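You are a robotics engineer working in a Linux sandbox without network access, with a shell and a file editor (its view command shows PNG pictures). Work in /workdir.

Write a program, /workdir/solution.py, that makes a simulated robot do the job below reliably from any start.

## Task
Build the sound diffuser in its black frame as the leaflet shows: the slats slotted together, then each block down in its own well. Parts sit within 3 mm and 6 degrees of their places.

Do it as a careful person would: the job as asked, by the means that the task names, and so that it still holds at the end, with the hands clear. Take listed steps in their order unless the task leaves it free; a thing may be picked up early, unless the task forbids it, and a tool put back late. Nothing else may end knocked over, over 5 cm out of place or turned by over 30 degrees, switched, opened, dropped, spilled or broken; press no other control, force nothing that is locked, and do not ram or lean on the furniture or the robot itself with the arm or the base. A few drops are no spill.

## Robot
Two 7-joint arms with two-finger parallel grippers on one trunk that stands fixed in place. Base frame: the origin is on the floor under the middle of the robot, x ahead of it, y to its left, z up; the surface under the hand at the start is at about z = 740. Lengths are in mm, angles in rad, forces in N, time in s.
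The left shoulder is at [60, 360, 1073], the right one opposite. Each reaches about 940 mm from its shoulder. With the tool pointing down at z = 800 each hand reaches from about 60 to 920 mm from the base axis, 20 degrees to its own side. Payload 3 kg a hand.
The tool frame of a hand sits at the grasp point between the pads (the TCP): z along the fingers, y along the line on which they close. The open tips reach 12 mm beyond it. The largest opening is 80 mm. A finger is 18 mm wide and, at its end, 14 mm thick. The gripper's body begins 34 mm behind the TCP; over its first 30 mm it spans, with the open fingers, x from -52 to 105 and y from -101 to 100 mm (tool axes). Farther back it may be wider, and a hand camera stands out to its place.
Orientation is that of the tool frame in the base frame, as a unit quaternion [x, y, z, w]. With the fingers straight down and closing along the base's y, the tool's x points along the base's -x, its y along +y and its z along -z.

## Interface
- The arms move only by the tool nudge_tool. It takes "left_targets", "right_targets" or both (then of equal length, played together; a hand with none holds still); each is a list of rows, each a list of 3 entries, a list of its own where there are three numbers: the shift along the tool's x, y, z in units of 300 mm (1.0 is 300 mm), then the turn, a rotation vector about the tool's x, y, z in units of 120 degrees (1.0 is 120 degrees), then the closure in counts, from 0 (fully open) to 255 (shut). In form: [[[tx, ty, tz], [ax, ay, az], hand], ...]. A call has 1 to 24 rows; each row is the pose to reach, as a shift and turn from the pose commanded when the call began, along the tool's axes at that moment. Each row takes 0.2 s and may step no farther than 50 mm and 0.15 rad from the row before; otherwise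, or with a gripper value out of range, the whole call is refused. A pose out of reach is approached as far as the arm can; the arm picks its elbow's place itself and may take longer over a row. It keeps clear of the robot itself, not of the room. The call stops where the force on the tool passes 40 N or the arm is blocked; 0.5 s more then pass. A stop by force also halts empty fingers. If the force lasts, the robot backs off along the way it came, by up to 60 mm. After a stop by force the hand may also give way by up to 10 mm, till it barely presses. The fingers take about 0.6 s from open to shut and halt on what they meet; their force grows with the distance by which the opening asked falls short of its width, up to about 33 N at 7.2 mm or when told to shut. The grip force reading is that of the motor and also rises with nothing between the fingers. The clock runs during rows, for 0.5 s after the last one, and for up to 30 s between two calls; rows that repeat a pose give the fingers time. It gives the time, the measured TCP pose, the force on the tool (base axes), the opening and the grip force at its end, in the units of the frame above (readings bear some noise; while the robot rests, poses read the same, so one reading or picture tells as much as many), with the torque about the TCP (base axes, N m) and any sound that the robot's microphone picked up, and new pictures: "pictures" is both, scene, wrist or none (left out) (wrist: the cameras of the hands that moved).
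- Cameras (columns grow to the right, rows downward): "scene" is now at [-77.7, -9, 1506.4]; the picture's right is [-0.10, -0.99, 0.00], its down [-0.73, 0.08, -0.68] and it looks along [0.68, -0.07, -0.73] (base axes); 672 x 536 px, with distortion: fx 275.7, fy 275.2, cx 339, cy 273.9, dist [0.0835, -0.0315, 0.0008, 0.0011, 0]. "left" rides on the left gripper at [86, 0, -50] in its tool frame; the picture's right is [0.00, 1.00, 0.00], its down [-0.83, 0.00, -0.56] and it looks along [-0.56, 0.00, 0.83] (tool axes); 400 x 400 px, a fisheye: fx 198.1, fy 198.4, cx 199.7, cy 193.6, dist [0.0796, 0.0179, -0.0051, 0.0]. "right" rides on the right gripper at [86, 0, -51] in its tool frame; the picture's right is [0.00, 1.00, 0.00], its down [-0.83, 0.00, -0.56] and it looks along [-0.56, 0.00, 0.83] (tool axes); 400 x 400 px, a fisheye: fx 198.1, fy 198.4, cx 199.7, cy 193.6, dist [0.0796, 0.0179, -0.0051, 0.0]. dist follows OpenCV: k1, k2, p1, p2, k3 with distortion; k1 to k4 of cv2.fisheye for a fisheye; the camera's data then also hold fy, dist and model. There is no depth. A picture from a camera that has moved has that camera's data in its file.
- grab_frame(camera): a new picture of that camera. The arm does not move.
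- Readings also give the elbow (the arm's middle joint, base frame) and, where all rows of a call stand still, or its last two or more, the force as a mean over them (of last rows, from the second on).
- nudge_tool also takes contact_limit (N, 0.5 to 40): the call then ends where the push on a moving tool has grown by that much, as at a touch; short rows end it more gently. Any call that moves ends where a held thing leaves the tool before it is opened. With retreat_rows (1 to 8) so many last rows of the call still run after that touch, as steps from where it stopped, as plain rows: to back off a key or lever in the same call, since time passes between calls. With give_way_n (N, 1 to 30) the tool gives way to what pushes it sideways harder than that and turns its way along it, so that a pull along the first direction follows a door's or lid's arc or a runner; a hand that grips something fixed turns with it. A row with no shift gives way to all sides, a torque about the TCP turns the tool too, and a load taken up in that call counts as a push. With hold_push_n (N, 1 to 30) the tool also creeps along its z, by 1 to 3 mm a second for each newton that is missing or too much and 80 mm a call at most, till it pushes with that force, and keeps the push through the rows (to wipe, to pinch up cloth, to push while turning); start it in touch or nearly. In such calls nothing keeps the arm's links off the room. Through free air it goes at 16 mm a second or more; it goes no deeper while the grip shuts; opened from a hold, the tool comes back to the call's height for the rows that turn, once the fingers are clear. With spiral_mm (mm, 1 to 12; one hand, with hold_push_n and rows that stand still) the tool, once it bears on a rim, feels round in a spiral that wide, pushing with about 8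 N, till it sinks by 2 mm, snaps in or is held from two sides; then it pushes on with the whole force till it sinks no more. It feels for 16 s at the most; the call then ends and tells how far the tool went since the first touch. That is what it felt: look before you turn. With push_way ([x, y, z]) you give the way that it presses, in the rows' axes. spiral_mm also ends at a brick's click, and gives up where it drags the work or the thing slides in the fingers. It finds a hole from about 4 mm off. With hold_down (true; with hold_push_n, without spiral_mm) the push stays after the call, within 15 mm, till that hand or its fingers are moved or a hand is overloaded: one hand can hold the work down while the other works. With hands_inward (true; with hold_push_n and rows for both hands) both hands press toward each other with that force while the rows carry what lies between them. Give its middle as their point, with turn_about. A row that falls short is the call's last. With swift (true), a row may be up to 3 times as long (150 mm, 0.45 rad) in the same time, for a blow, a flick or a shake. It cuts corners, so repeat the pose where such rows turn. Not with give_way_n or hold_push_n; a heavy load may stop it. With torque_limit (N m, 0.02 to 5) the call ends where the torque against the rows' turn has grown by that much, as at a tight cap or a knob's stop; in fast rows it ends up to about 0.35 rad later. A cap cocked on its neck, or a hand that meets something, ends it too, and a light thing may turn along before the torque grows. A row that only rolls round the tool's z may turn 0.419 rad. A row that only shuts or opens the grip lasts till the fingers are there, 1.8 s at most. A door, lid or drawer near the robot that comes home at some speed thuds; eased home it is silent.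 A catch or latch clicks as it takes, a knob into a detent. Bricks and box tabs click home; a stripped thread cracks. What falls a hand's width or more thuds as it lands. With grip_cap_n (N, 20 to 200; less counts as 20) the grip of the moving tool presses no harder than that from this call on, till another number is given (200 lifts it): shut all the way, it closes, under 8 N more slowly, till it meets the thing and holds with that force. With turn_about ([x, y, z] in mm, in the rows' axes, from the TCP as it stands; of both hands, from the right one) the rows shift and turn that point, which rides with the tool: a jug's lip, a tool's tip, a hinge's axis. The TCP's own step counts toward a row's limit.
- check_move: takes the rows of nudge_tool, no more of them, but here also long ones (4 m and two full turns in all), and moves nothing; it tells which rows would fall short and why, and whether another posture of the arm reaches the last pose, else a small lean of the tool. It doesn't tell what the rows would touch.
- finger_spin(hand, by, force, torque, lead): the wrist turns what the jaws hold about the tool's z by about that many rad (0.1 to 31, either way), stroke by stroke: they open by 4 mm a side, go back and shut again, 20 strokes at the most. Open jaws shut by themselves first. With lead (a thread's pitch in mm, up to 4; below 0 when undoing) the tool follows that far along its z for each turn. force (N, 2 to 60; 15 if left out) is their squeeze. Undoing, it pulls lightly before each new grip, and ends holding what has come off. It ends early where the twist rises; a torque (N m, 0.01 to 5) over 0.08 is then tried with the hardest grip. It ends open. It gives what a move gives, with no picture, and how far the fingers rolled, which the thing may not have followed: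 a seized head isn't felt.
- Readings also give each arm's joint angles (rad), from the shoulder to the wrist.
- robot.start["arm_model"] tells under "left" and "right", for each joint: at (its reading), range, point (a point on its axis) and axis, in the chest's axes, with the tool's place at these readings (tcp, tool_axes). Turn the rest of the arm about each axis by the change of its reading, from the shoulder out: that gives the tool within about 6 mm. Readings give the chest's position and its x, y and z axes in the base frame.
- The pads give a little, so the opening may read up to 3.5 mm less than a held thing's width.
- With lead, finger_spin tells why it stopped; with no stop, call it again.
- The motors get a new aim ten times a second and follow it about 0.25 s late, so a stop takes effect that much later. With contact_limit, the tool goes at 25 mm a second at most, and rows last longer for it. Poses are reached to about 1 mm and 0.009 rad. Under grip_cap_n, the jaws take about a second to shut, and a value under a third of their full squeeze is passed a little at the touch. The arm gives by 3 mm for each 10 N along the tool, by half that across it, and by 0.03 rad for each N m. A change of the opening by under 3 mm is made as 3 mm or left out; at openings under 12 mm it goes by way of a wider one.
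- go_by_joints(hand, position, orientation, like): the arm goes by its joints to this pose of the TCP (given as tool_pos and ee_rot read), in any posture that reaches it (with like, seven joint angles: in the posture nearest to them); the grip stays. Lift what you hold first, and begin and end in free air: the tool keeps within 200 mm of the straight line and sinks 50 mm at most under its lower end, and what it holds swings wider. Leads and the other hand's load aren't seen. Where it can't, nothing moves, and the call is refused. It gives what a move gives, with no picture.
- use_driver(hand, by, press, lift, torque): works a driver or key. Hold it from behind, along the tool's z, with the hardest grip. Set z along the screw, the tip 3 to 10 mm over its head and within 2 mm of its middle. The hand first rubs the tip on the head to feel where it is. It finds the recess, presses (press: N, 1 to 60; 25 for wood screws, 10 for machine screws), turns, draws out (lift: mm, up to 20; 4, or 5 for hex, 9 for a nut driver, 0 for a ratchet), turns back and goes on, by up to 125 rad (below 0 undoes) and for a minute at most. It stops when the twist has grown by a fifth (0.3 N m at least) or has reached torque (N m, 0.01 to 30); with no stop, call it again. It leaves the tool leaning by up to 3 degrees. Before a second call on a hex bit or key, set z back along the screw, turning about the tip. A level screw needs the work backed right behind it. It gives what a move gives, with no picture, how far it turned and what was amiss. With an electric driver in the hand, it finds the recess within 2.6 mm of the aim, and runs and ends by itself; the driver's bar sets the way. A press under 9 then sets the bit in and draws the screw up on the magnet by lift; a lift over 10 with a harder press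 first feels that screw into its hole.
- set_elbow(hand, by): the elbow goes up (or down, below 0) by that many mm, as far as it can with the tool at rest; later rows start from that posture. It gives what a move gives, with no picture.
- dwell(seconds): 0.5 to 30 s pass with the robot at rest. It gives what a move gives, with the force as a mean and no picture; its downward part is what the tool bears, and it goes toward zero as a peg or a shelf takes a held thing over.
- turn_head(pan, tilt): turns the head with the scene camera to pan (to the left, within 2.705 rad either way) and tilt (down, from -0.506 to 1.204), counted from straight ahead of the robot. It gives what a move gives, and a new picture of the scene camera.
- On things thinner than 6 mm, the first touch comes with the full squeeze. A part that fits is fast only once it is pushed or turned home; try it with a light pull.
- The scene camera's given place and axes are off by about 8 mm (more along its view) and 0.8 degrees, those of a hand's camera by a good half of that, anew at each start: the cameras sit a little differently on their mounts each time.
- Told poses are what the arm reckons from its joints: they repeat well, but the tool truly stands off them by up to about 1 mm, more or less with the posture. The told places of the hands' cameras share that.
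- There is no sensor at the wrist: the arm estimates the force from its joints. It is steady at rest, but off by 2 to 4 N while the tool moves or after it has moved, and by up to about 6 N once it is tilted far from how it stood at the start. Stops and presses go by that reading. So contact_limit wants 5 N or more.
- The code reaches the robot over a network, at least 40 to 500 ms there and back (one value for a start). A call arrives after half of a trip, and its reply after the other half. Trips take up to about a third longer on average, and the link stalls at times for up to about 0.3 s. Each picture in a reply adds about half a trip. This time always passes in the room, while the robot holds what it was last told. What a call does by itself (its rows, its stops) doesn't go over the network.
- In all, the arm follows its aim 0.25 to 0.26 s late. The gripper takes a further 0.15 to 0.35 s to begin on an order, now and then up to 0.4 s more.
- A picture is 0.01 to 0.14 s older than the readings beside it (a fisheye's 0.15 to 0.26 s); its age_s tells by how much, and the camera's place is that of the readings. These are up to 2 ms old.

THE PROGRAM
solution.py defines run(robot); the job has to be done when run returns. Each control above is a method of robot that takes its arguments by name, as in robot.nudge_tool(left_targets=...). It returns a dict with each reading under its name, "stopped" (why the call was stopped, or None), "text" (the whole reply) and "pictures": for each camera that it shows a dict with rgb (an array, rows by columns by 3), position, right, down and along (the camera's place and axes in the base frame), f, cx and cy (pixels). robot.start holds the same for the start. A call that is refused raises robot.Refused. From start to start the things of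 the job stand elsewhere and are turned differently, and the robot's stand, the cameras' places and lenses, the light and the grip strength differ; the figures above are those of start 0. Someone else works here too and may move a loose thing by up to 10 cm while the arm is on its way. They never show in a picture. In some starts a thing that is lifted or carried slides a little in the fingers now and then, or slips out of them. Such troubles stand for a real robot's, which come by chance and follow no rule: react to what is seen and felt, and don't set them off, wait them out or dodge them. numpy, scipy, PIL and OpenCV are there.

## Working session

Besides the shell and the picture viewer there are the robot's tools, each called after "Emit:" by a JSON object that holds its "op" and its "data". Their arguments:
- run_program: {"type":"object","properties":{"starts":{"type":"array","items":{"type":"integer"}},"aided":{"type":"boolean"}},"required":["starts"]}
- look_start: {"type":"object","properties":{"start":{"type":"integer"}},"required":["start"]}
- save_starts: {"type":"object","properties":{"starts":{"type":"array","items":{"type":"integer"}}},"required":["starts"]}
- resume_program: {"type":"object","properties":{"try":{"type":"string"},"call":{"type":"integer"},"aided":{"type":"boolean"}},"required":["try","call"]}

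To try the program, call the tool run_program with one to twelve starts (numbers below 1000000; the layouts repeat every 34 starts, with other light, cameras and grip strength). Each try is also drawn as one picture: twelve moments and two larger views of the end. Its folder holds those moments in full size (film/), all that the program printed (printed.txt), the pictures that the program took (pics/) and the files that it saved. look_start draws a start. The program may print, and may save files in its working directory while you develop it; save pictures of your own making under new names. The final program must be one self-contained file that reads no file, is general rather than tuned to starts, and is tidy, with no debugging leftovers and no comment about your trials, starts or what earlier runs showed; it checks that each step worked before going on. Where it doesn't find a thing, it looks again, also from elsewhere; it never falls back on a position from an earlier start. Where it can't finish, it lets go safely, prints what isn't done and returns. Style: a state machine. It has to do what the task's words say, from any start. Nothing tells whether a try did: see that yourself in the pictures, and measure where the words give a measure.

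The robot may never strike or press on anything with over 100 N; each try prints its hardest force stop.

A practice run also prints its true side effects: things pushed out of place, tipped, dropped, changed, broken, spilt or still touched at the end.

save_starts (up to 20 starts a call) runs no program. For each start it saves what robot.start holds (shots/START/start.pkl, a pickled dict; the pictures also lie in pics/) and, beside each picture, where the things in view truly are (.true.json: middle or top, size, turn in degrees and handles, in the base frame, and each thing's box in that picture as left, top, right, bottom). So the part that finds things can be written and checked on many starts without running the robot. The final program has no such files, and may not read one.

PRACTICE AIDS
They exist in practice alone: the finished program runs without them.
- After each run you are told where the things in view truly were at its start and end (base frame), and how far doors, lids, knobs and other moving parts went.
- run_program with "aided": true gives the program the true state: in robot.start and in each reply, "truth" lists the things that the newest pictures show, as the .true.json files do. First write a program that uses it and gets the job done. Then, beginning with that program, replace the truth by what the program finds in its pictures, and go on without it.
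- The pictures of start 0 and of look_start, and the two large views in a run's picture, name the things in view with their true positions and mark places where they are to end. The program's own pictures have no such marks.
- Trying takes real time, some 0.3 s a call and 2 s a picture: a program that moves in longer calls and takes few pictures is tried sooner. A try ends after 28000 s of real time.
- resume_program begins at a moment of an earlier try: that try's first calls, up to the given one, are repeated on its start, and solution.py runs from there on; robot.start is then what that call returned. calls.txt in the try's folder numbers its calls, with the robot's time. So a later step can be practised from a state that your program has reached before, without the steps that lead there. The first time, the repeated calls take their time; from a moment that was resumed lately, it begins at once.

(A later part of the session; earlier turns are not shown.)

View /workdir/tmp/t.png

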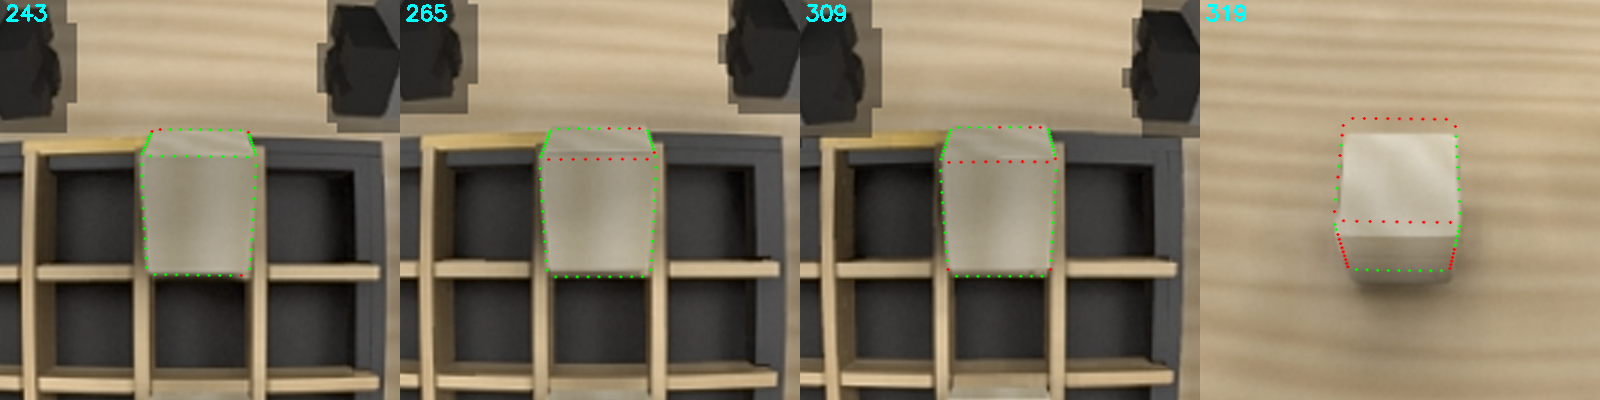

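```bash
cd /workdir; cat tmp/o1.txt | tail -40; echo ------; cat tmp/o2.txt | tail -30; cat tmp/cfg.py; wc -l src/*.py; ps aux | grep python | head
```

```text
4 (610, -40) 8 white near [ 568. -311.  763.] yaw128 10s Rwh Ror> Rwh*>(50/22 c6) Rwh*
31 (610, 60) 16 green way [ 776. -264.  763.] yaw171 2s Rgr*>s10(46/34 c33) Rgr*
25 (660, -40) 8 white near [ 597. -395.  763.] yaw58 6s Rwh Rwh*>(50/22 c10) Rwh*
28 (610, 10) 12 orang near [ 678. -343.  763.] yaw26 7s Ror Rgr> Rgr> Rgr> Ror*>s-10(46/31 c21) Ror*
6 (660, -40) 11 orang near [ 664. -323.  763.] yaw31 8s Ror Ror Rgr> Rgr> Ror*>(45/31 c9) Ror*
16 (610, -90) 8 white near [ 652. -440.  763.] yaw36 25s Rwh Ror> Ror> Ror> Rgr> Rgr> Rgr> Rwh*>(50/22 c6) Rwh*
------
4 (610, -40) l0 dx6 z11 th-90 10s ! Llo^ LloHw39 Lsh Lsh Lsh Lsh
20 (710, -90) s4 dx-14 z8 th65 9s ! Lsh Lsh>s25 LshH
_DROP = dict(kinds=['block'], most=3, p=0.35, lift=0.5, topple=True, until=None, seed=9, late=0.3, scatter=(12, 5, (40, 60)))
  299 src/a_model.py
  370 src/b_vision.py
  176 src/c_arm.py
  292 src/d_bench.py
  310 src/e_plan.py
  379 src/f_job.py
 1826 total
agent     9351  0.0  0.0   7696  3232 ?        S    00:12   0:00 timeout 1500 python3 tmp/t23.py 11 30
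agent     9352  0.0  0.0   7696  3220 ?        S    00:12   0:00 timeout 1500 python3 tmp/t16.py 11 20
agent     9389  0.0  0.0   4320  2648 ?        S    00:13   0:00 grep python
```

```bash
cd /workdir; cat src/a_model.py src/b_vision.py
```

```text
"""Build the sound diffuser that the leaflet shows.

Every thing on the table is modelled as a few boxes. The hand cameras are calibrated on the black
frame, and the parts are located by fitting the edges of their models to the pictures. A state
machine (class Job) then brings one part after the other to its place and checks it there.
Lengths are in mm and poses are 4 x 4 matrices in the base frame, unless something else is said.
"""
import itertools
from collections import Counter
from contextlib import suppress
from dataclasses import dataclass, replace
from enum import Enum, auto

import cv2
import numpy as np
from scipy import ndimage
from scipy.spatial.transform import Rotation

# ---------------------------------------------------------------------------------------------
# Poses
# ---------------------------------------------------------------------------------------------

DEGREE = np.pi / 180


def shift(x=0.0, y=0.0, z=0.0):
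    pose = np.eye(4)
    pose[:3, 3] = x, y, z
    return pose


def turn(x=0.0, y=0.0, z=0.0):
    """The pose that turns by this rotation vector."""
    pose = np.eye(4)
    pose[:3, :3] = cv2.Rodrigues(np.array([x, y, z], float))[0]
    return pose


def step(six):
    """The pose for a shift and a rotation vector."""
    return shift(*six[:3]) @ turn(*six[3:])


def inverse(pose):
    back = np.eye(4)
    back[:3, :3] = pose[:3, :3].T
    back[:3, 3] = -pose[:3, :3].T @ pose[:3, 3]
    return back


def carry(pose, points):
    return np.asarray(points, float) @ pose[:3, :3].T + pose[:3, 3]


def rotation_vector(pose):
    return Rotation.from_matrix(pose[:3, :3]).as_rotvec()


def distance(a, b):
    return float(np.linalg.norm(a[:3, 3] - b[:3, 3]))


def angle(a, b):
    return float(np.linalg.norm(rotation_vector(inverse(a) @ b)))


def level(pose, height):
    """The pose at this height, with nothing but its yaw."""
    return shift(pose[0, 3], pose[1, 3], height) @ turn(z=np.arctan2(pose[1, 0], pose[0, 0]))


def unit(vectors):
    return vectors / (np.linalg.norm(vectors, axis=-1, keepdims=True) + 1e-12)


DOWN = turn(y=np.pi)                # the tool with its fingers straight down

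# ---------------------------------------------------------------------------------------------
# The things
# ---------------------------------------------------------------------------------------------

TABLE = 740.0
TRAY = 4.0                          # a tray's floor over the table
FLOOR, RIM = 18.0, 33.0             # the frame's floor and the top of its walls, over the table
PITCH = 45.0                        # from well to well
BLOCK = 38.0                        # a block's width
SLAT_HEIGHT = 28.0

# The leaflet's view from above, with the frame's yellow tab at the bottom, and its steps.
WELLS = (("green", "white", "brown", "orange", "green"),
         ("orange", "brown", None, "green", "white"),
         ("white", "orange", "white", "brown", "orange"))
STEPS = ("long slat", "short slat", "white block", "orange block", "green block", "brown block")


class Shape:
    """A union of boxes, with sample points on its outer edges and on its faces."""

    def __init__(self, colour, boxes, spacing=4.0):
        self.colour = colour
        self.boxes = np.array(boxes, float).reshape(-1, 3, 2).transpose(0, 2, 1)   # box, end, axis
        self.hull = np.array([[self.boxes[:, 0].min(0), self.boxes[:, 1].max(0)]])
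        self.size = self.hull[0, 1] - self.hull[0, 0]
        self.corners = np.array(list(itertools.product(*self.hull[0].T)))
        edges, faces = [], []
        for box in self.boxes:
            size, axes = box[1] - box[0], np.eye(3)
            for i, j, k in ((0, 1, 2), (1, 2, 0), (2, 0, 1)):
                for sj, sk in itertools.product((-1, 1), repeat=2):
                    a, b = sj * axes[j], sk * axes[k]
                    for t in self._spread(size[i], spacing):
                        point = box.mean(0) + t * axes[i] + (a + b) * size / 2
                        if not self._inside(point + 0.1 * np.array([a - b, b - a, a + b])).any():
                            edges.append((point, axes[i], a, b, -b * size, -a * size))
                for side, s, t in itertools.product((-1, 1), self._spread(size[j], 2.5 * spacing),
                                                    self._spread(size[k], 2.5 * spacing)):
                    normal = side * axes[i]
                    point = box.mean(0) + normal * size / 2 + s * axes[j] + t * axes[k]
                    if not self._inside(point[None] + 0.1 * normal)[0]:
                        faces.append((point, normal))
        # An edge sample: point, tangent, the normals of its two faces, the ways across these faces.
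        self.edges = np.array(edges).transpose(1, 0, 2)
        self.faces = np.array(faces).transpose(1, 0, 2)

    @staticmethod
    def _spread(length, spacing):
        count = max(int(length / spacing), 2)
        return ((np.arange(count) + 0.5) / count - 0.5) * max(length - 2.0, 2.0)

    def _inside(self, points):
        points = points[:, None]
        return ((points >= self.boxes[:, 0]) & (points <= self.boxes[:, 1])).all(2).any(1)


def teeth(half_length, slots, width):
    """The stretches of a bar that lie between its slots."""
    cuts = [(i - (slots - 1) / 2) * PITCH + side * width / 2 for i in range(slots) for side in (-1, 1)]
    ends = [-half_length, *cuts, half_length]
    return list(zip(ends[::2], ends[1::2]))


def slat_shape(length, slots, slots_up):
    half, upper, lower = length / 2, (0, SLAT_HEIGHT / 2), (-SLAT_HEIGHT / 2, 0)
    back, comb = (lower, upper) if slots_up else (upper, lower)
    return Shape("wood", [((-half, half), (-2.5, 2.5), back)]
                 + [(tooth, (-2.5, 2.5), comb) for tooth in teeth(half, slots, 6.6)])


def block_shape(colour, height):
    return Shape(colour, [[(-size / 2, size / 2) for size in (BLOCK, BLOCK, height)]])


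def frame_shape():
    """The origin lies under the frame's middle, and x points away from the yellow tab."""
    wall = (FLOOR, RIM)
    boxes = [((-77.5, 77.5), (-122.5, 122.5), (0, FLOOR))]
    for side in (-1, 1):
        def span(a, b):
            return sorted((side * a, side * b))
        boxes += [(span(71, 77.5), (-122.5, 122.5), wall), ((-71, 71), span(116, 122.5), wall)]
        boxes += [(span(65, 71), tooth, wall) for tooth in teeth(116, 4, 7.0)]
        boxes += [(tooth, span(110, 116), wall) for tooth in teeth(65, 2, 7.0)]
    return Shape("black", boxes, spacing=5.0)


SHAPES = {"frame": frame_shape(),
          "outline": Shape("black", frame_shape().hull.transpose(0, 2, 1), spacing=5.0),
          "leaflet": Shape("white", [((0, 10), (-210, 210), (0, 310))], spacing=50.0),
          "holder": Shape("grey", [(lugs, (-7, 7), (-14, -4)) for lugs in ((-50, -40), (40, 50))]),
          "long slat": slat_shape(230.5, 4, slots_up=True),
          "short slat": slat_shape(140.5, 2, slots_up=False),
          "white block": block_shape("white", 45),
          "orange block": block_shape("orange", 65),
          "green block": block_shape("green", 85),
          "brown block": block_shape("brown", 105)}


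UPRIGHT = np.eye(4)


def lying(kind):
    """The turn that lays a part on its side, with its length along x."""
    return turn(x=np.pi / 2) if kind.endswith("slat") else turn(y=np.pi / 2)


def lean(pose):
    """By how much a slat is rolled from standing upright or, once it has fallen, from lying flat."""
    roll = np.arctan2(pose[2, 1], pose[2, 2])
    return roll if pose[2, 2] > 0.7 else roll - np.copysign(np.pi / 2, roll)


def extent(kind, rest):
    """A part's length, width and height when it is upright or lying."""
    return np.round(np.abs(rest[:3, :3]) @ SHAPES[kind].size)


@dataclass(eq=False)
class Body:
    kind: str
    pose: np.ndarray
    mark: float = 0.0               # how well the pictures bore it out when it was found

    @property
    def shape(self):
        return SHAPES[self.kind]

    @property
    def is_slat(self):
        return self.kind.endswith("slat")

    @property
    def corners(self):
        return carry(self.pose, self.shape.corners)

    @property
    def solids(self):
        return solids(self.pose, self.shape.boxes)

    @property
    def is_upright(self):
        return bool(self.pose[2, 2] > 0.7 or (self.pose[2, 2] < -0.7 and not self.is_slat))

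    def equal_poses(self):
        """All poses that describe the part as it stands."""
        if self.is_slat:
            return [self.pose, self.pose @ turn(z=np.pi)]
        return [self.pose @ turn(x=flip) @ turn(z=k * np.pi / 2) for flip in (0, np.pi) for k in range(4)]


@dataclass(eq=False)
class Seat:
    """A place in the frame, with its pose in the frame's axes and the part that sits there."""
    kind: str
    name: str
    pose: np.ndarray
    part: Body = None


def make_seats():
    def seat(kind, name, x, y, yaw=0.0):
        return Seat(kind, f"{kind}, {name}", shift(x, y, FLOOR + SHAPES[kind].size[2] / 2) @ turn(z=yaw))

    seats = [seat("long slat", f"row {i + 1}", (0.5 - i) * PITCH, 0, np.pi / 2) for i in range(2)]
    seats += [seat("short slat", f"column {j + 1}", 0, (1.5 - j) * PITCH) for j in range(4)]
    seats += [seat(f"{colour} block", f"row {i + 1}, column {j + 1}", (1 - i) * PITCH, (2 - j) * PITCH)
              for i, row in enumerate(WELLS) for j, colour in enumerate(row) if colour]
    return sorted(seats, key=lambda s: STEPS.index(s.kind))


def hand_boxes(opening):
    """The hand in its tool frame: first the fingers (6 boxes), then its body (3), then the rest."""
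    boxes = []
    for width, (near, far), reach in ((9, (0, 14), (-9, 12)), (10, (7, 22), (-23, -9)),
                                      (11, (11, 26), (-34, -23))):
        boxes += [((-width, width), sorted((side * (opening / 2 + near), side * (opening / 2 + far))), reach)
                  for side in (-1, 1)]
    boxes += [((-19, 19), (-101, 101), (-50, -34)), ((-26, 26), (-103, 103), (-72, -50)),
              ((-33, 33), (-104, 104), (-125, -72)),
              ((-52, -26), (-22, 22), (-90, -50)),          # connector
              ((68, 105), (-15, 15), (-70, -31)),           # camera
              ((26, 80), (-8, 8), (-95, -52)),              # its bracket
              ((-58, 58), (-58, 58), (-265, -125))]         # wrist
    return np.array(boxes, float).transpose(0, 2, 1)


def crosses(start, ends, boxes, margin=0.0):
    """Which of the lines from start to ends pass through one of the boxes?"""
    way = ends - start
    way = np.where(np.abs(way) < 1e-9, 1e-9, way)[:, None]
    a, b = (boxes[:, 0] - margin - start) / way, (boxes[:, 1] + margin - start) / way
    enter, leave = np.minimum(a, b).max(2), np.maximum(a, b).min(2)
    return ((enter < leave) & (enter < 1) & (leave > 0)).any(1)


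def solids(pose, boxes):
    """Boxes at a pose, as rows of centre, three axes and half sizes."""
    rows = np.empty((len(boxes), 5, 3))
    rows[:, 0], rows[:, 1:4] = carry(pose, boxes.mean(1)), pose[:3, :3].T
    rows[:, 4] = (boxes[:, 1] - boxes[:, 0]) / 2
    return rows


def gaps(a, b):
    """For each pair of solids a lower bound of their distance, below 0 if they may overlap."""
    between = b[None, :, 0] - a[:, None, 0]
    cosines = np.abs(np.einsum("aik,bjk->abij", a[:, 1:4], b[:, 1:4]))
    along_a = (np.abs(np.einsum("aik,abk->abi", a[:, 1:4], between))
               - a[:, None, 4] - np.einsum("abij,bj->abi", cosines, b[:, 4]))
    along_b = (np.abs(np.einsum("bjk,abk->abj", b[:, 1:4], between))
               - b[None, :, 4] - np.einsum("abij,ai->abj", cosines, a[:, 4]))
    found = np.maximum(along_a.max(2), along_b.max(2))
    i, j = np.nonzero(found < 3)
    if len(i):                      # slanted boxes may be farthest apart across an edge of each
        ways = unit(np.cross(a[i, 1:4, None], b[j, None, 1:4]).reshape(-1, 9, 3) + 1e-6)
        spans = sum((np.abs(ways @ rows[:, 1:4].transpose(0, 2, 1)) * rows[:, None, 4]).sum(2) for rows in (a[i], b[j]))
        found[i, j] = np.maximum(found[i, j], (np.abs((ways * between[i, j, None]).sum(2)) - spans).max(1))
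    return found


# ---------------------------------------------------------------------------------------------
# Pictures
# ---------------------------------------------------------------------------------------------

# Colours relative to the table top: log(red / green) and log(blue / green) with their spreads,
# and the range of the log brightness.
COLOURS = {"wood": (0.01, -0.03, 0.04, 0.06, -1.3, 0.6),
           "white": (-0.075, 0.10, 0.025, 0.04, -0.75, 0.6),
           "grey": (-0.13, 0.25, 0.035, 0.05, -0.4, 0.7),
           "black": (-0.13, 0.26, 0.04, 0.06, -2.8, -0.65),
           "orange": (0.44, -0.39, 0.09, 0.12, -1.6, 0.2),
           "green": (-0.52, -0.07, 0.14, 0.11, -2.0, -0.2),
           "brown": (0.16, 0.02, 0.06, 0.07, -2.0, -0.5),
           "yellow": (0.10, -0.85, 0.08, 0.25, -1.0, 0.3)}
# What a colour may pass for on a side face, which is lit by its surroundings.
SHADED = {"white": (("wood", 0.7),), "wood": (("brown", 0.4),)}
TABLE_RGB = np.array([170.0, 148.0, 113.0], np.float32)
NOISE_FLOOR = 10.0


def log_colour(rgb):
    logs = np.log(np.maximum(rgb, 0) + NOISE_FLOOR)
    return np.stack([logs[..., 0] - logs[..., 1], logs[..., 2] - logs[..., 1], logs.mean(-1)], -1)


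def colour_shares(rgb):
    """For each colour, the probability that a pixel has it."""
    u, v, light = np.moveaxis(log_colour(cv2.GaussianBlur(rgb, (0, 0), 0.7)) - log_colour(TABLE_RGB), -1, 0)
    odds = {}
    for name, (u0, v0, du, dv, darkest, brightest) in COLOURS.items():
        beyond = (light - np.clip(light, darkest, brightest)) / 0.08
        odds[name] = (1 + (((u - u0) / du) ** 2 + ((v - v0) / dv) ** 2 + beyond ** 2) / 8) ** -5
    total = sum(odds.values()) + 1e-4
    return {name: (value / total).astype(np.float32) for name, value in odds.items()}


def sample(image, pixels):
    """The image's values at pixels (... x 2), and 0 beyond its border."""
    flat = pixels.reshape(-1, 2).astype(np.float32)
    padded = np.resize(flat, (len(flat) // 1024 + 1, 1024, 2))
    values = cv2.remap(image, padded, None, cv2.INTER_LINEAR).reshape(-1, *image.shape[2:])
    return values[:len(flat)].reshape(pixels.shape[:-1] + image.shape[2:])


class Camera:
    """A hand's camera. Its mount leads from its told pose to its true one."""

    def __init__(self):
        self.mount, self.table_colours = np.eye(4), []

    def balanced(self, rgb, clear):
        """The picture, scaled so that the table top has its standard colour."""
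        pixels = cv2.blur(rgb, (3, 3))[::3, ::3][clear[::3, ::3] > 0]
        tints, lit = log_colour(pixels)[:, :2], pixels.mean(1) > 60
        table = np.median(self.table_colours, 0) if self.table_colours else TABLE_RGB
        for spread in (0.05, 0.04) if self.table_colours else (0.12, 0.09, 0.07, 0.05, 0.04, 0.04):
            weights = lit * np.exp(-0.5 * (((tints - log_colour(table)[:2]) / [0.6 * spread, spread]) ** 2).sum(1))
< truncated lines 357-400 >
...).astype(np.uint8), (width, height),
                           interpolation=cv2.INTER_NEAREST)
        columns, rows = np.meshgrid(np.arange(width), np.arange(height))
        clear &= np.hypot(columns - self.centre[0], rows - self.centre[1]) < 0.59 * width
        return cv2.erode(clear, np.ones((5, 5), np.uint8), borderValue=0).astype(np.float32)

    def sees(self, body, points, others):
        """Which of these points of the body are in plain sight?"""
        seen = sample(self.clear, self.project(points)) > 0.5
        for other in [body] + [o for o in others if o is not body]:
            if seen.any():
                back = inverse(other.pose)
                boxes = other.shape.boxes if other is body or other.kind == "frame" else other.shape.hull
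                margin = -0.1 if other is body else -0.6 if other.kind == "frame" or other.is_slat else 1.0
                seen[seen] = ~crosses(carry(back, self.pose[:3, 3]), carry(back, points[seen]), boxes, margin)
        return seen


# ---------------------------------------------------------------------------------------------
# Fitting models to pictures
# ---------------------------------------------------------------------------------------------

class Matches:
    """The edge samples of a body that a view shows, each with the picture's best edge near it."""

    def __init__(self, view, body, others, reach):
        self.view, self.body = view, body
        point = carry(body.pose, body.shape.edges[0])
        tangent, first, second, over_first, over_second = body.shape.edges[1:] @ body.pose[:3, :3].T
        to_eye = view.pose[:3, 3] - point
        faces_eye = np.array([(to_eye * first).sum(1) > 0, (to_eye * second).sum(1) > 0])
        pixel = view.project(point)
        along = view.project(point + 0.5 * tangent) - pixel
        across = unit(along)[:, ::-1] * [1, -1]
        across *= np.sign(((view.project(point + first + second) - pixel) * across).sum(1))[:, None]
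        face_widths = [np.abs(((view.project(point + over) - pixel) * across).sum(1))
                       for over in (over_first, over_second)]
        crease = faces_eye.all(0)
        keep = faces_eye.any(0) & ~(crease & (np.minimum(*face_widths) < 3.0))
        keep &= np.abs((unit(to_eye) * tangent).sum(1)) < 0.97
        keep[keep] = view.sees(body, point[keep], others)

        self.points, self.across, self.crease = body.shape.edges[0][keep], across[keep], crease[keep]
        self.crosswise = body.shape.edges[1][keep, 0] == 0
        # Edges seen end-on have little say, and so have light sides, which fade into their shadow.
        faded = (np.maximum(first, second)[keep, 2] < 0.5) & (body.shape.colour in SHADED)
        self.votes = np.linalg.norm(np.cross(unit(to_eye), tangent), axis=1)[keep] * np.where(faded, 0.4, 1)
        self.scale = view.focal[0] / np.linalg.norm(to_eye[keep], axis=1)            # pixels per mm
        self.offsets, self.strengths = self._search(pixel[keep], unit(along[keep]), reach)
        self.targets = pixel[keep] + self.across * self.offsets[:, None]
        grain = 0.27 * self.crease * body.kind.endswith("block")        # a block's own grain makes such edges
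        self.weights = np.clip((self.strengths - grain) / (0.45 - grain), 0, 1) ** 2 * np.clip(self.scale, 0.4, 1.5)

    def _search(self, pixel, along, reach):
        """Offset and strength of the best edge across each sample. It has the body's colour inside."""
        offsets = np.arange(-reach - 2.5, reach + 2.6, 0.5)
        line = pixel[:, None] + self.across[:, None] * offsets[None, :, None]
        band = line[None] + along[None, :, None] * np.arange(-1.0, 1.1)[:, None, None, None]
        rgb = sample(self.view.rgb, band).mean(0)
        colour = self.body.shape.colour
        own = sum(weight * sample(self.view.shares[name], band).mean(0)
                  for name, weight in ((colour, 1), *SHADED.get(colour, ())))
        clear = sample(self.view.clear, line)[:, 4:-4]
        rise = np.linalg.norm(rgb[:, 6:-2] - rgb[:, 2:-6], axis=2)
        contrast = rise / (np.linalg.norm(rgb[:, 4:-4], axis=2) + 40)
        inside, outside = own[:, :-8], own[:, 8:]
        fitting = np.where(self.crease[:, None], np.minimum(inside, outside),
                           inside * (1 + 0.6 * np.maximum(inside - outside, 0)))
        strength = (np.sqrt(contrast) * (0.15 + fitting) * clear)[:, 1:-1]
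        before, at, after = rise[:, :-2], rise[:, 1:-1], rise[:, 2:]
        strength *= (at >= before) & (at > after)
        offsets = offsets[5:-5]
        best = np.arange(len(pixel)), (strength * np.exp(-(offsets / reach) ** 2)).argmax(1)
        refined = (before - after)[best] / np.minimum(2 * (before - 2 * at + after)[best], -1e-6)
        return offsets[best[1]] + 0.5 * np.clip(refined, -0.5, 0.5), strength[best]

    def errors(self):
        pixel = self.view.project(carry(self.body.pose, self.points))
        return ((pixel - self.targets) * self.across).sum(1)

    def agreeing(self):
        """Which samples have a real edge where the model says? The table's grain is none along a slat."""
        faintest = np.where(self.body.is_slat & ~self.crosswise, 0.32, 0.2)
        return (self.strengths > faintest) & (np.abs(self.errors()) < np.maximum(1.0, 0.6 * self.scale))


def fit(views, bodies, others, place, spreads, reaches):
    """Move things by place(x) until the bodies' edges lie on those of the views.

    spreads are the standard deviations of x beforehand, and reaches the distances in pixels within
    which edges are sought, round by round. Gives the last matches.
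    """
    spreads = np.asarray(spreads, float)
    x = np.zeros(len(spreads))                      # in units of the spreads
    for reach in reaches:
        place(x * spreads)
        matches = [Matches(view, body, others, reach) for view in views for body in bodies]
        weights = np.concatenate([m.weights for m in matches])

        def errors(at):
            place(at * spreads)
            return np.concatenate([m.errors() for m in matches])

        error = errors(x)
        slopes = np.array([(errors(x + 0.01 * e) - error) / 0.01 for e in np.eye(len(x))]).T
        change = np.zeros(len(x))
        for tolerance in np.geomspace(reach, max(reach / 5, 0.5), 6):
            trust = weights / (1 + ((error + slopes @ change) / tolerance) ** 2) ** 2
            known = slopes.T @ (slopes * trust[:, None]) + np.eye(len(x))
            change = -np.linalg.solve(known, slopes.T @ (trust * error) + x)
        x += change
    place(x * spreads)
    return matches


def support(matches):
    """The share of the edge samples that the pictures bear out."""
    votes, agreeing = np.hstack([(m.votes, m.agreeing()) for m in matches])
    return votes @ agreeing / (votes.sum() + 5)


def crosswise_support(matches):
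    """The same for ends and slots, which tell a slat from any other long edge."""
    votes, agreeing = np.hstack([(m.votes * m.crosswise, m.agreeing()) for m in matches])
    return (votes @ agreeing + 6) / (votes.sum() + 6)


def adjust(views, bodies, others, spreads, reaches, axes=None):
    """Fit bodies that move as one, along and about the given axes. Gives the matches."""
    axes = shift(*bodies[0].pose[:3, 3]) if axes is None else axes
    in_axes = [inverse(axes) @ body.pose for body in bodies]

    def place(x):
        moved = axes @ step(x)
        for body, pose in zip(bodies, in_axes):
            body.pose = moved @ pose

    return fit(views, bodies, others, place, spreads, reaches)


def nearest(views, body):
    """Up to three views that show the body best."""
    nearness = [sample(view.clear, view.project(body.corners)).mean() / distance(body.pose, view.pose)
                for view in views]
    return [views[i] for i in np.argsort(nearness)[::-1][:3] if nearness[i] >= 0.55 * max(nearness)]


def coverage(views, body, others):
    """The share of the body's visible faces that shows its colour, and the share that is visible."""
    point, normal = carry(body.pose, body.shape.faces[0]), body.shape.faces[1] @ body.pose[:3, :3].T
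    coloured = seen = facing = 1e-9
    for view in views:
        weights = np.maximum((unit(view.pose[:3, 3] - point) * normal).sum(1) - 0.15, 0)
        if body.shape.colour in SHADED:
            weights *= np.maximum(normal[:, 2], 0.05)
        facing += weights.sum()
        weights *= view.sees(body, point, others)
        seen += weights.sum()
        coloured += weights @ sample(view.shares[body.shape.colour], view.project(point))
    return coloured / seen, seen / facing


# ---------------------------------------------------------------------------------------------
# Finding things anywhere
# ---------------------------------------------------------------------------------------------

class Plan:
    """What the views show on a level plane, as square maps with x down the rows and y across."""
    CELL = 1.6

    def __init__(self, views, middle, radius, height):
        self.views, self.middle = views, np.asarray(middle, float)
        self.half = int(radius / self.CELL)
        ticks = np.arange(-self.half, self.half + 1) * self.CELL
        x, y = np.meshgrid(self.middle[0] + ticks, self.middle[1] + ticks, indexing="ij")
        points = np.stack([x, y, np.full_like(x, height)], -1)
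        self.pixels = [view.project(points) for view in views]
        self.weights = []
        for view, pixels in zip(views, self.pixels):
            steepness = np.maximum(unit(view.pose[:3, 3] - points)[..., 2], 0)
            self.weights.append(sample(view.clear, pixels) * steepness.astype(np.float32) ** 4)
        self.total = sum(self.weights) + 0.005

    def _mean(self, maps):
        return sum(m * w for m, w in zip(maps, self.weights)) / self.total

    def share(self, colour):
        return self._mean(sample(v.shares[colour], p) for v, p in zip(self.views, self.pixels))

    def edges(self):
        """The edges' strength (0 to 1) times cosine and sine of twice their normal's angle."""
        cosines, sines = [], []
        for view, pixels in zip(self.views, self.pixels):
            image = cv2.GaussianBlur(log_colour(sample(view.rgb, pixels)), (0, 0), 0.7)
            dx, dy = np.gradient(image, self.CELL, axis=(0, 1))
            strength = (dx * dx + dy * dy).sum(2) + 0.02 ** 2
            cosines.append((dx * dx - dy * dy).sum(2) / strength)
            sines.append((2 * dx * dy).sum(2) / strength)
        return self._mean(cosines), self._mean(sines)

    def rectangles(self, colour, length, width, count):
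        """The best rectangles of this size and colour, as score, x, y and yaw."""
        own, (cosine, sine) = self.share(colour), self.edges()
        rows, columns = max(round(length / self.CELL), 1), max(round(width / self.CELL), 1)
        period = np.pi / 2 if length == width else np.pi
        found = []
        for yaw in np.linspace(0, period, int(period * length / 5), endpoint=False):
            matrix = cv2.getRotationMatrix2D((self.half, self.half), np.degrees(yaw), 1)

            def turned(image):
                return cv2.warpAffine(image.astype(np.float32), matrix, image.shape,
                                      flags=cv2.INTER_LINEAR | cv2.WARP_INVERSE_MAP)

            def weaker(image, dx, dy):
                return np.minimum(*[cv2.warpAffine(image, np.float32([[1, 0, s * dy], [0, 1, s * dx]]), image.shape)
                                    for s in (-0.5 / self.CELL, 0.5 / self.CELL)])

            edge = turned(cosine * np.cos(2 * yaw) + sine * np.sin(2 * yaw))
            ends = weaker(cv2.blur(edge, (columns | 1, 1)), length, 0)
            sides = weaker(cv2.blur(-edge, (1, rows | 1)), 0, width)
            end_share = max(width / (length + width), 0.15)
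            score = (np.maximum(end_share * ends + (1 - end_share) * sides, 0)
                     * cv2.blur(turned(own), (max(columns - 2, 1) | 1, (rows - 2) | 1)))
            for row, column in np.argwhere((score == cv2.dilate(score, np.ones((7, 7)))) & (score > 0.12)):
                offset = turn(z=yaw)[:2, :2] @ [row - self.half, column - self.half] * self.CELL
                found.append((float(score[row, column]), *(self.middle + offset), yaw))
        best = []
        for one in sorted(found, reverse=True):
            spots = [turn(z=-yaw)[:2, :2] @ [one[1] - x, one[2] - y] for _, x, y, yaw in best]
            if all(abs(a) > 0.4 * length or abs(b) > max(0.4 * width, 6) for a, b in spots):
                best.append(one)
                if len(best) == count:
                    break
        return best



class Space:
    """What the views show at all heights: a grid that is near 1 where all of them see a colour."""
    CELL = 7.0

    def __init__(self, views, middle, colour, blocks):
        self.origin = np.array([middle[0] - 350, middle[1] - 700, TABLE])
        points = self.origin + self.CELL * np.moveaxis(np.indices((90, 200, 22)), 0, -1)
        coloured, total = 0, 0.1
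        for view in views:
            depths = np.full_like(view.clear, 1e4)      # up to the known blocks, which hide what lies behind
            for block in sorted(blocks, key=lambda block: -distance(view.pose, block.pose)):
                outline = cv2.convexHull(view.project(block.corners).astype(np.int32))
                cv2.fillConvexPoly(depths, outline, distance(view.pose, block.pose) - 25)
            pixels, away = view.project(points), np.linalg.norm(points - view.pose[:3, 3], axis=-1)
            weight = sample(view.clear, pixels) * (away < sample(depths, pixels)) * np.minimum(250 / away, 1.5) ** 2
            coloured, total = coloured + weight * sample(view.shares[colour], pixels), total + weight
        self.grid = (coloured / total) ** 3

    def slanted_poses(self, shape, count):
        """The poses in which the shape best fills the thickest patches, unless they are about level."""
        random, thickness = np.random.default_rng(0), ndimage.uniform_filter(self.grid, 5, mode="constant")
        peaks = np.argwhere((thickness == ndimage.maximum_filter(thickness, 9)) & (thickness > 0.25))
        inside = shape.edges[0][::5] * (1 - 6 / shape.size)
        for peak in sorted(peaks, key=lambda peak: -thickness[tuple(peak)])[:count]:
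            best = np.append(self.origin + self.CELL * peak, np.zeros(3))
            for spread in np.geomspace(1, 0.1, 8):
                tried = random.normal(np.resize(best, (1500, 6)), np.repeat([10 * spread, spread ** 2], 3))
                points = tried[:, None, :3] + inside @ Rotation.from_rotvec(-tried[:, 3:]).as_matrix()
                filled = ndimage.map_coordinates(self.grid, (points - self.origin).T / self.CELL, order=1).mean(0)
                best = tried[np.argsort(-filled)[:15]]
            poses = [step(best[0]) @ turn(z=roll * DEGREE) for roll in (0, -30, 30) if filled.max() > 0.4]
            yield from (pose for pose in poses if np.abs(pose[2, :3]).max() < np.cos(15 * DEGREE))
```

```bash
cd /workdir; sed -n 55,105p src/b_vision.py; cat src/c_arm.py
```

```text
        table = np.median(self.table_colours, 0) if self.table_colours else TABLE_RGB
        for spread in (0.05, 0.04) if self.table_colours else (0.12, 0.09, 0.07, 0.05, 0.04, 0.04):
            weights = lit * np.exp(-0.5 * (((tints - log_colour(table)[:2]) / [0.6 * spread, spread]) ** 2).sum(1))
            table = (weights @ pixels + table) / (weights.sum() + 1)
        self.table_colours.append(table * TABLE_RGB.mean() / table.mean())
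        gain = TABLE_RGB / np.median(self.table_colours, 0) * TABLE_RGB.mean() / table.mean()
        return rgb * gain.astype(np.float32)


class View:
    """A fisheye picture of a hand's camera, taken with the tool at rest."""

    def __init__(self, picture, camera, tool, opening):
        self.camera, self.tool = camera, tool
        self.told = shift(*picture["position"])
        self.told[:3, :3] = Rotation.from_matrix(
            np.array([picture["right"], picture["down"], picture["along"]]).T).as_matrix()
        self.focal = np.array([picture["f"], picture["fy"]])
        self.centre = np.array([picture["cx"], picture["cy"]])
        self.lens = np.array(picture["dist"], float)
        self.clear = self._clear_pixels(picture["rgb"], opening)
        self.rgb = camera.balanced(picture["rgb"].astype(np.float32), self.clear)
        self.shares = colour_shares(self.rgb)

    @property
    def pose(self):
        return self.told @ self.camera.mount

    def project(self, points):
        local = carry(inverse(self.pose), points)
        radius = np.hypot(local[..., 0], local[..., 1]) + 1e-9
        theta = np.minimum(np.arctan2(radius, local[..., 2]), 1.5)
        bent = theta * (1 + theta ** 2 * np.polyval(self.lens[::-1], theta ** 2))
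        return local[..., :2] * (bent / radius)[..., None] * self.focal + self.centre

    def _clear_pixels(self, rgb, opening):
        """1 where the picture shows neither the hand itself nor the rim of the lens."""
        height, width = rgb.shape[:2]
        grid = np.stack(np.meshgrid(np.arange(1.5, width, 4), np.arange(1.5, height, 4)), -1)
        bent = (grid - self.centre) / self.focal
        thetas = np.linspace(0, 1.5, 100)
        theta = np.interp(np.linalg.norm(bent, axis=-1),
                          thetas * (1 + thetas ** 2 * np.polyval(self.lens[::-1], thetas ** 2)), thetas)
        rays = np.dstack([unit(bent) * np.sin(theta)[..., None], np.cos(theta)]).reshape(-1, 3)
        in_tool = inverse(self.tool) @ self.pose
        covered = crosses(in_tool[:3, 3], carry(in_tool, 300 * rays), hand_boxes(opening)[:9], margin=1.0)
        clear = cv2.resize((~covered).reshape(grid.shape[:2]).astype(np.uint8), (width, height),
                           interpolation=cv2.INTER_NEAREST)
        columns, rows = np.meshgrid(np.arange(width), np.arange(height))
        clear &= np.hypot(columns - self.centre[0], rows - self.centre[1]) < 0.59 * width
        return cv2.erode(clear, np.ones((5, 5), np.uint8), borderValue=0).astype(np.float32)
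# ---------------------------------------------------------------------------------------------
# The arms
# ---------------------------------------------------------------------------------------------

class Dropped(Exception):
    """The held part has left the fingers."""


class Blocked(Exception):
    """The arm has not got where it was sent."""


class OutOfReach(Blocked):
    """Its own joints have kept it from getting there."""


class Arm:
    """One arm with its hand and camera. aim is the tool's commanded pose, and pose its measured one."""
    UPPER_ARM, FOREARM, WRIST_OFFSET, HAND = 326.5, 392.5, 88.0, 207.0      # from the shoulder to the TCP
    YAW_RANGE = 145 * DEGREE
    ROWS = 22

    def __init__(self, robot, name):
        self.robot, self.name, self.camera = robot, name, Camera()
        self.side = 1 if name == "left" else -1
        self.shoulder = np.add(robot.start["chest position"], robot.start["arm_model"][name]["point"][0])
        self.home = shift(400, 440 * self.side, 1020) @ DOWN
        self._read(robot.start)
        self.aim, self.opening = self.pose, 80.0
        self.posture = robot.start[f"{name}_joint angles"]

    def _read(self, reply):
        self.reply = reply
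        self.pose = shift(*reply[f"{self.name}_tool_pos"])
        self.pose[:3, :3] = Rotation.from_quat(reply[f"{self.name}_ee_rot"]).as_matrix()
        self.width = reply[f"{self.name}_gripper_width"]

    def _wrist(self, pose):
        """The way from the shoulder to the wrist."""
        return pose[:3, 3] - self.HAND * pose[:3, 2] - self.shoulder

    def _easiest_yaw(self, pose):
        x, y, _ = self._wrist(pose)
        return np.arctan2(y, x) - self.side * np.pi / 4

    def _split(self, pose):
        """Position, yaw (as the wrist has to wind to it) and lean of a tool pose."""
        upright = pose @ DOWN
        yaw = np.arctan2(upright[1, 0] - upright[0, 1], upright[0, 0] + upright[1, 1])
        yaw += 2 * np.pi * np.round((self._easiest_yaw(pose) - yaw) / (2 * np.pi))
        return np.array([*pose[:3, 3], yaw, *rotation_vector(turn(z=-yaw) @ upright)[:2]])

    def spare_reach(self, pose):
        """By how many mm the arm could stretch farther; below 0 for a pose that it cannot take."""
        way, fingers = self._wrist(pose), pose[:3, 2]
        outward, (x, y) = np.hypot(*way[:2]), unit(way[:2])
        span = np.hypot(way @ fingers, np.linalg.norm(np.cross(way, fingers)) - self.WRIST_OFFSET)
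        cosine = (self.FOREARM ** 2 + span ** 2 - self.UPPER_ARM ** 2) / (2 * self.FOREARM * span)
        forearm = np.arctan2(outward, -way[2]) - np.arccos(min(cosine, 1)) - 13 * DEGREE
        # The wrist locks when it comes straight. So the fingers point lower than the forearm, or aside.
        bend = forearm - np.arctan2(fingers @ [x, y, 0], -fingers[2]) + abs(fingers @ [-y, x, 0]) / 2
        winding = abs(self._split(pose)[3] - self._easiest_yaw(pose))
        from_other_hand = np.hypot(*(pose[:2, 3] - self.home[:2, 3] * (1, -1)))
        return min(self.UPPER_ARM + self.FOREARM - span, outward - 260, from_other_hand - 270,
                   3 * bend / DEGREE + 20, 2 * (self.YAW_RANGE - winding) / DEGREE + 12)

    def winding(self, start, end):
        """How far the wrist has to turn from start to end."""
        return abs(self._split(end)[3] - self._split(start)[3])

    def between(self, start, end, row=45.0, row_turn=0.13):
        """The poses that lead from start to end, the end included."""
        a, b = self._split(start), self._split(end)
        count = int(max(distance(start, end) / row, (abs(b[3] - a[3]) + np.hypot(*(b - a)[4:])) / row_turn)) + 1
        return [shift(*v[:3]) @ turn(z=v[3]) @ turn(*v[4:]) @ DOWN for v in np.linspace(a, b, count + 1)[1:]]

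    def _rows(self, poses):
        rows, rotation = [], np.zeros(3)
        for pose in poses:
            way = inverse(self.aim) @ pose
            short = rotation_vector(way)
            rotation = min((short, short - 2 * np.pi * unit(short)), key=lambda r: np.linalg.norm(r - rotation))
            rows.append([(way[:3, 3] / 300).tolist(), (rotation / (120 * DEGREE)).tolist(),
                         round(255 * (1 - float(self.opening) / 80))])
        return {f"{self.name}_targets": rows}

    def can_pass(self, waypoints):
        """Does the robot itself find these poses in reach, one after the other?"""
        poses = [pose for start, end in zip((self.aim, *waypoints), waypoints)
                 for pose in self.between(start, end, row=400, row_turn=1.0)]
        try:
            return "fall short" not in self.robot.check_move(**self._rows(poses[-24:]))["text"]
        except self.robot.Refused:
            return False

    def _play(self, poses, **options):
        """One call. Tells whether its contact limit has ended it."""
        self._read(self.robot.nudge_tool(**self._rows(poses), **options))
        stopped = self.reply["stopped"]
        if not stopped:
            self.aim = poses[-1]
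            return False
        if "as much as was asked" in stopped:
            line = [pose for start, end in zip((self.aim, *poses), poses)
                    for pose in self.between(start, end, row=0.3, row_turn=0.003)]
            self.aim = min(line, key=lambda pose: distance(pose, self.pose) + 100 * angle(pose, self.pose))
            return True
        self.aim = self.pose
        if "left the tool" in stopped:
            self._read(self.robot.nudge_tool(**self._rows([self.aim] * 6)))
            if self.width < 2.5:
                raise Dropped("the part has slipped from the fingers")
            raise Blocked("the part has turned between the fingers")
        raise Blocked(f"the {self.name} arm was {stopped}")

    def _make_good(self, **options):
        """In free air the readings tell whether the reckoned aim still holds, since rows are relative."""
        target, error = self.aim, inverse(self.aim) @ self.pose
        if distance(target, self.pose) < 2.5 and angle(target, self.pose) < 0.02:
            self.aim = target @ step(0.25 * np.append(error[:3, 3], rotation_vector(error)))
            return
        self.aim = self.pose
        self._play(self.between(self.aim, target)[:self.ROWS - 3] + [target] * 3, **options)
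        if distance(target, self.pose) > 4 or angle(target, self.pose) > 0.05:
            self.aim = self.pose
            raise OutOfReach(f"the {self.name} arm falls short")

    def follow(self, poses, touch=None, picture=False):
        """Move through these rows. Tells whether a push of touch newtons has ended the move."""
        for first in range(0, len(poses), self.ROWS):
            batch, options = poses[first:first + self.ROWS], {"contact_limit": touch} if touch else {}
            if picture and first + self.ROWS >= len(poses):
                options["pictures"] = "wrist"
            length = distance(self.aim, batch[-1])
            if self._play(batch, **options):
                return True
            if not touch and length > 15:
                self._make_good(**options)
        return False

    def move(self, *waypoints, row=45.0, touch=None, picture=False):
        """Move straight from waypoint to waypoint, and come to rest before a picture."""
        poses = []
        for start, end in zip((self.aim, *waypoints), waypoints):
            poses += poses[-1:] + self.between(start, end, row)
        return self.follow(poses + poses[-1:] * (3 if picture else 0), touch, picture)

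    @property
    def elbow_drift(self):
        """How far the elbow has swung out of the upright plane through shoulder and wrist."""
        x, y = unit(self._wrist(self.pose)[:2])
        return abs((self.reply[f"{self.name}_elbow"] - self.shoulder) @ [-y, x, 0])

    def go_home(self):
        """Park beside the work, with the elbow up again. An arm that has wound itself up backs out first."""
        for tool in (self.home, self.aim):
            with suppress(OutOfReach):
                self.move(tool)
            with suppress(self.robot.Refused):
                if self.elbow_drift > 60 or distance(self.aim, self.home) > 30:
                    self._read(self.robot.go_by_joints(hand=self.name, position=self.home[:3, 3].tolist(),
                                                       orientation=[0.0, 1.0, 0.0, 0.0], like=self.posture))
                    self.aim = self.pose
                return
        raise Blocked(f"the {self.name} arm finds no way home")

    def set_opening(self, opening):
        self.opening = opening
        self.follow([self.aim] * 2)

    def view(self):
        """What the camera shows now."""
        pictures = self.reply.get("pictures") or self.robot.grab_frame(camera=self.name)["pictures"]
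        return View(pictures[self.name], self.camera, self.pose, self.width)
```

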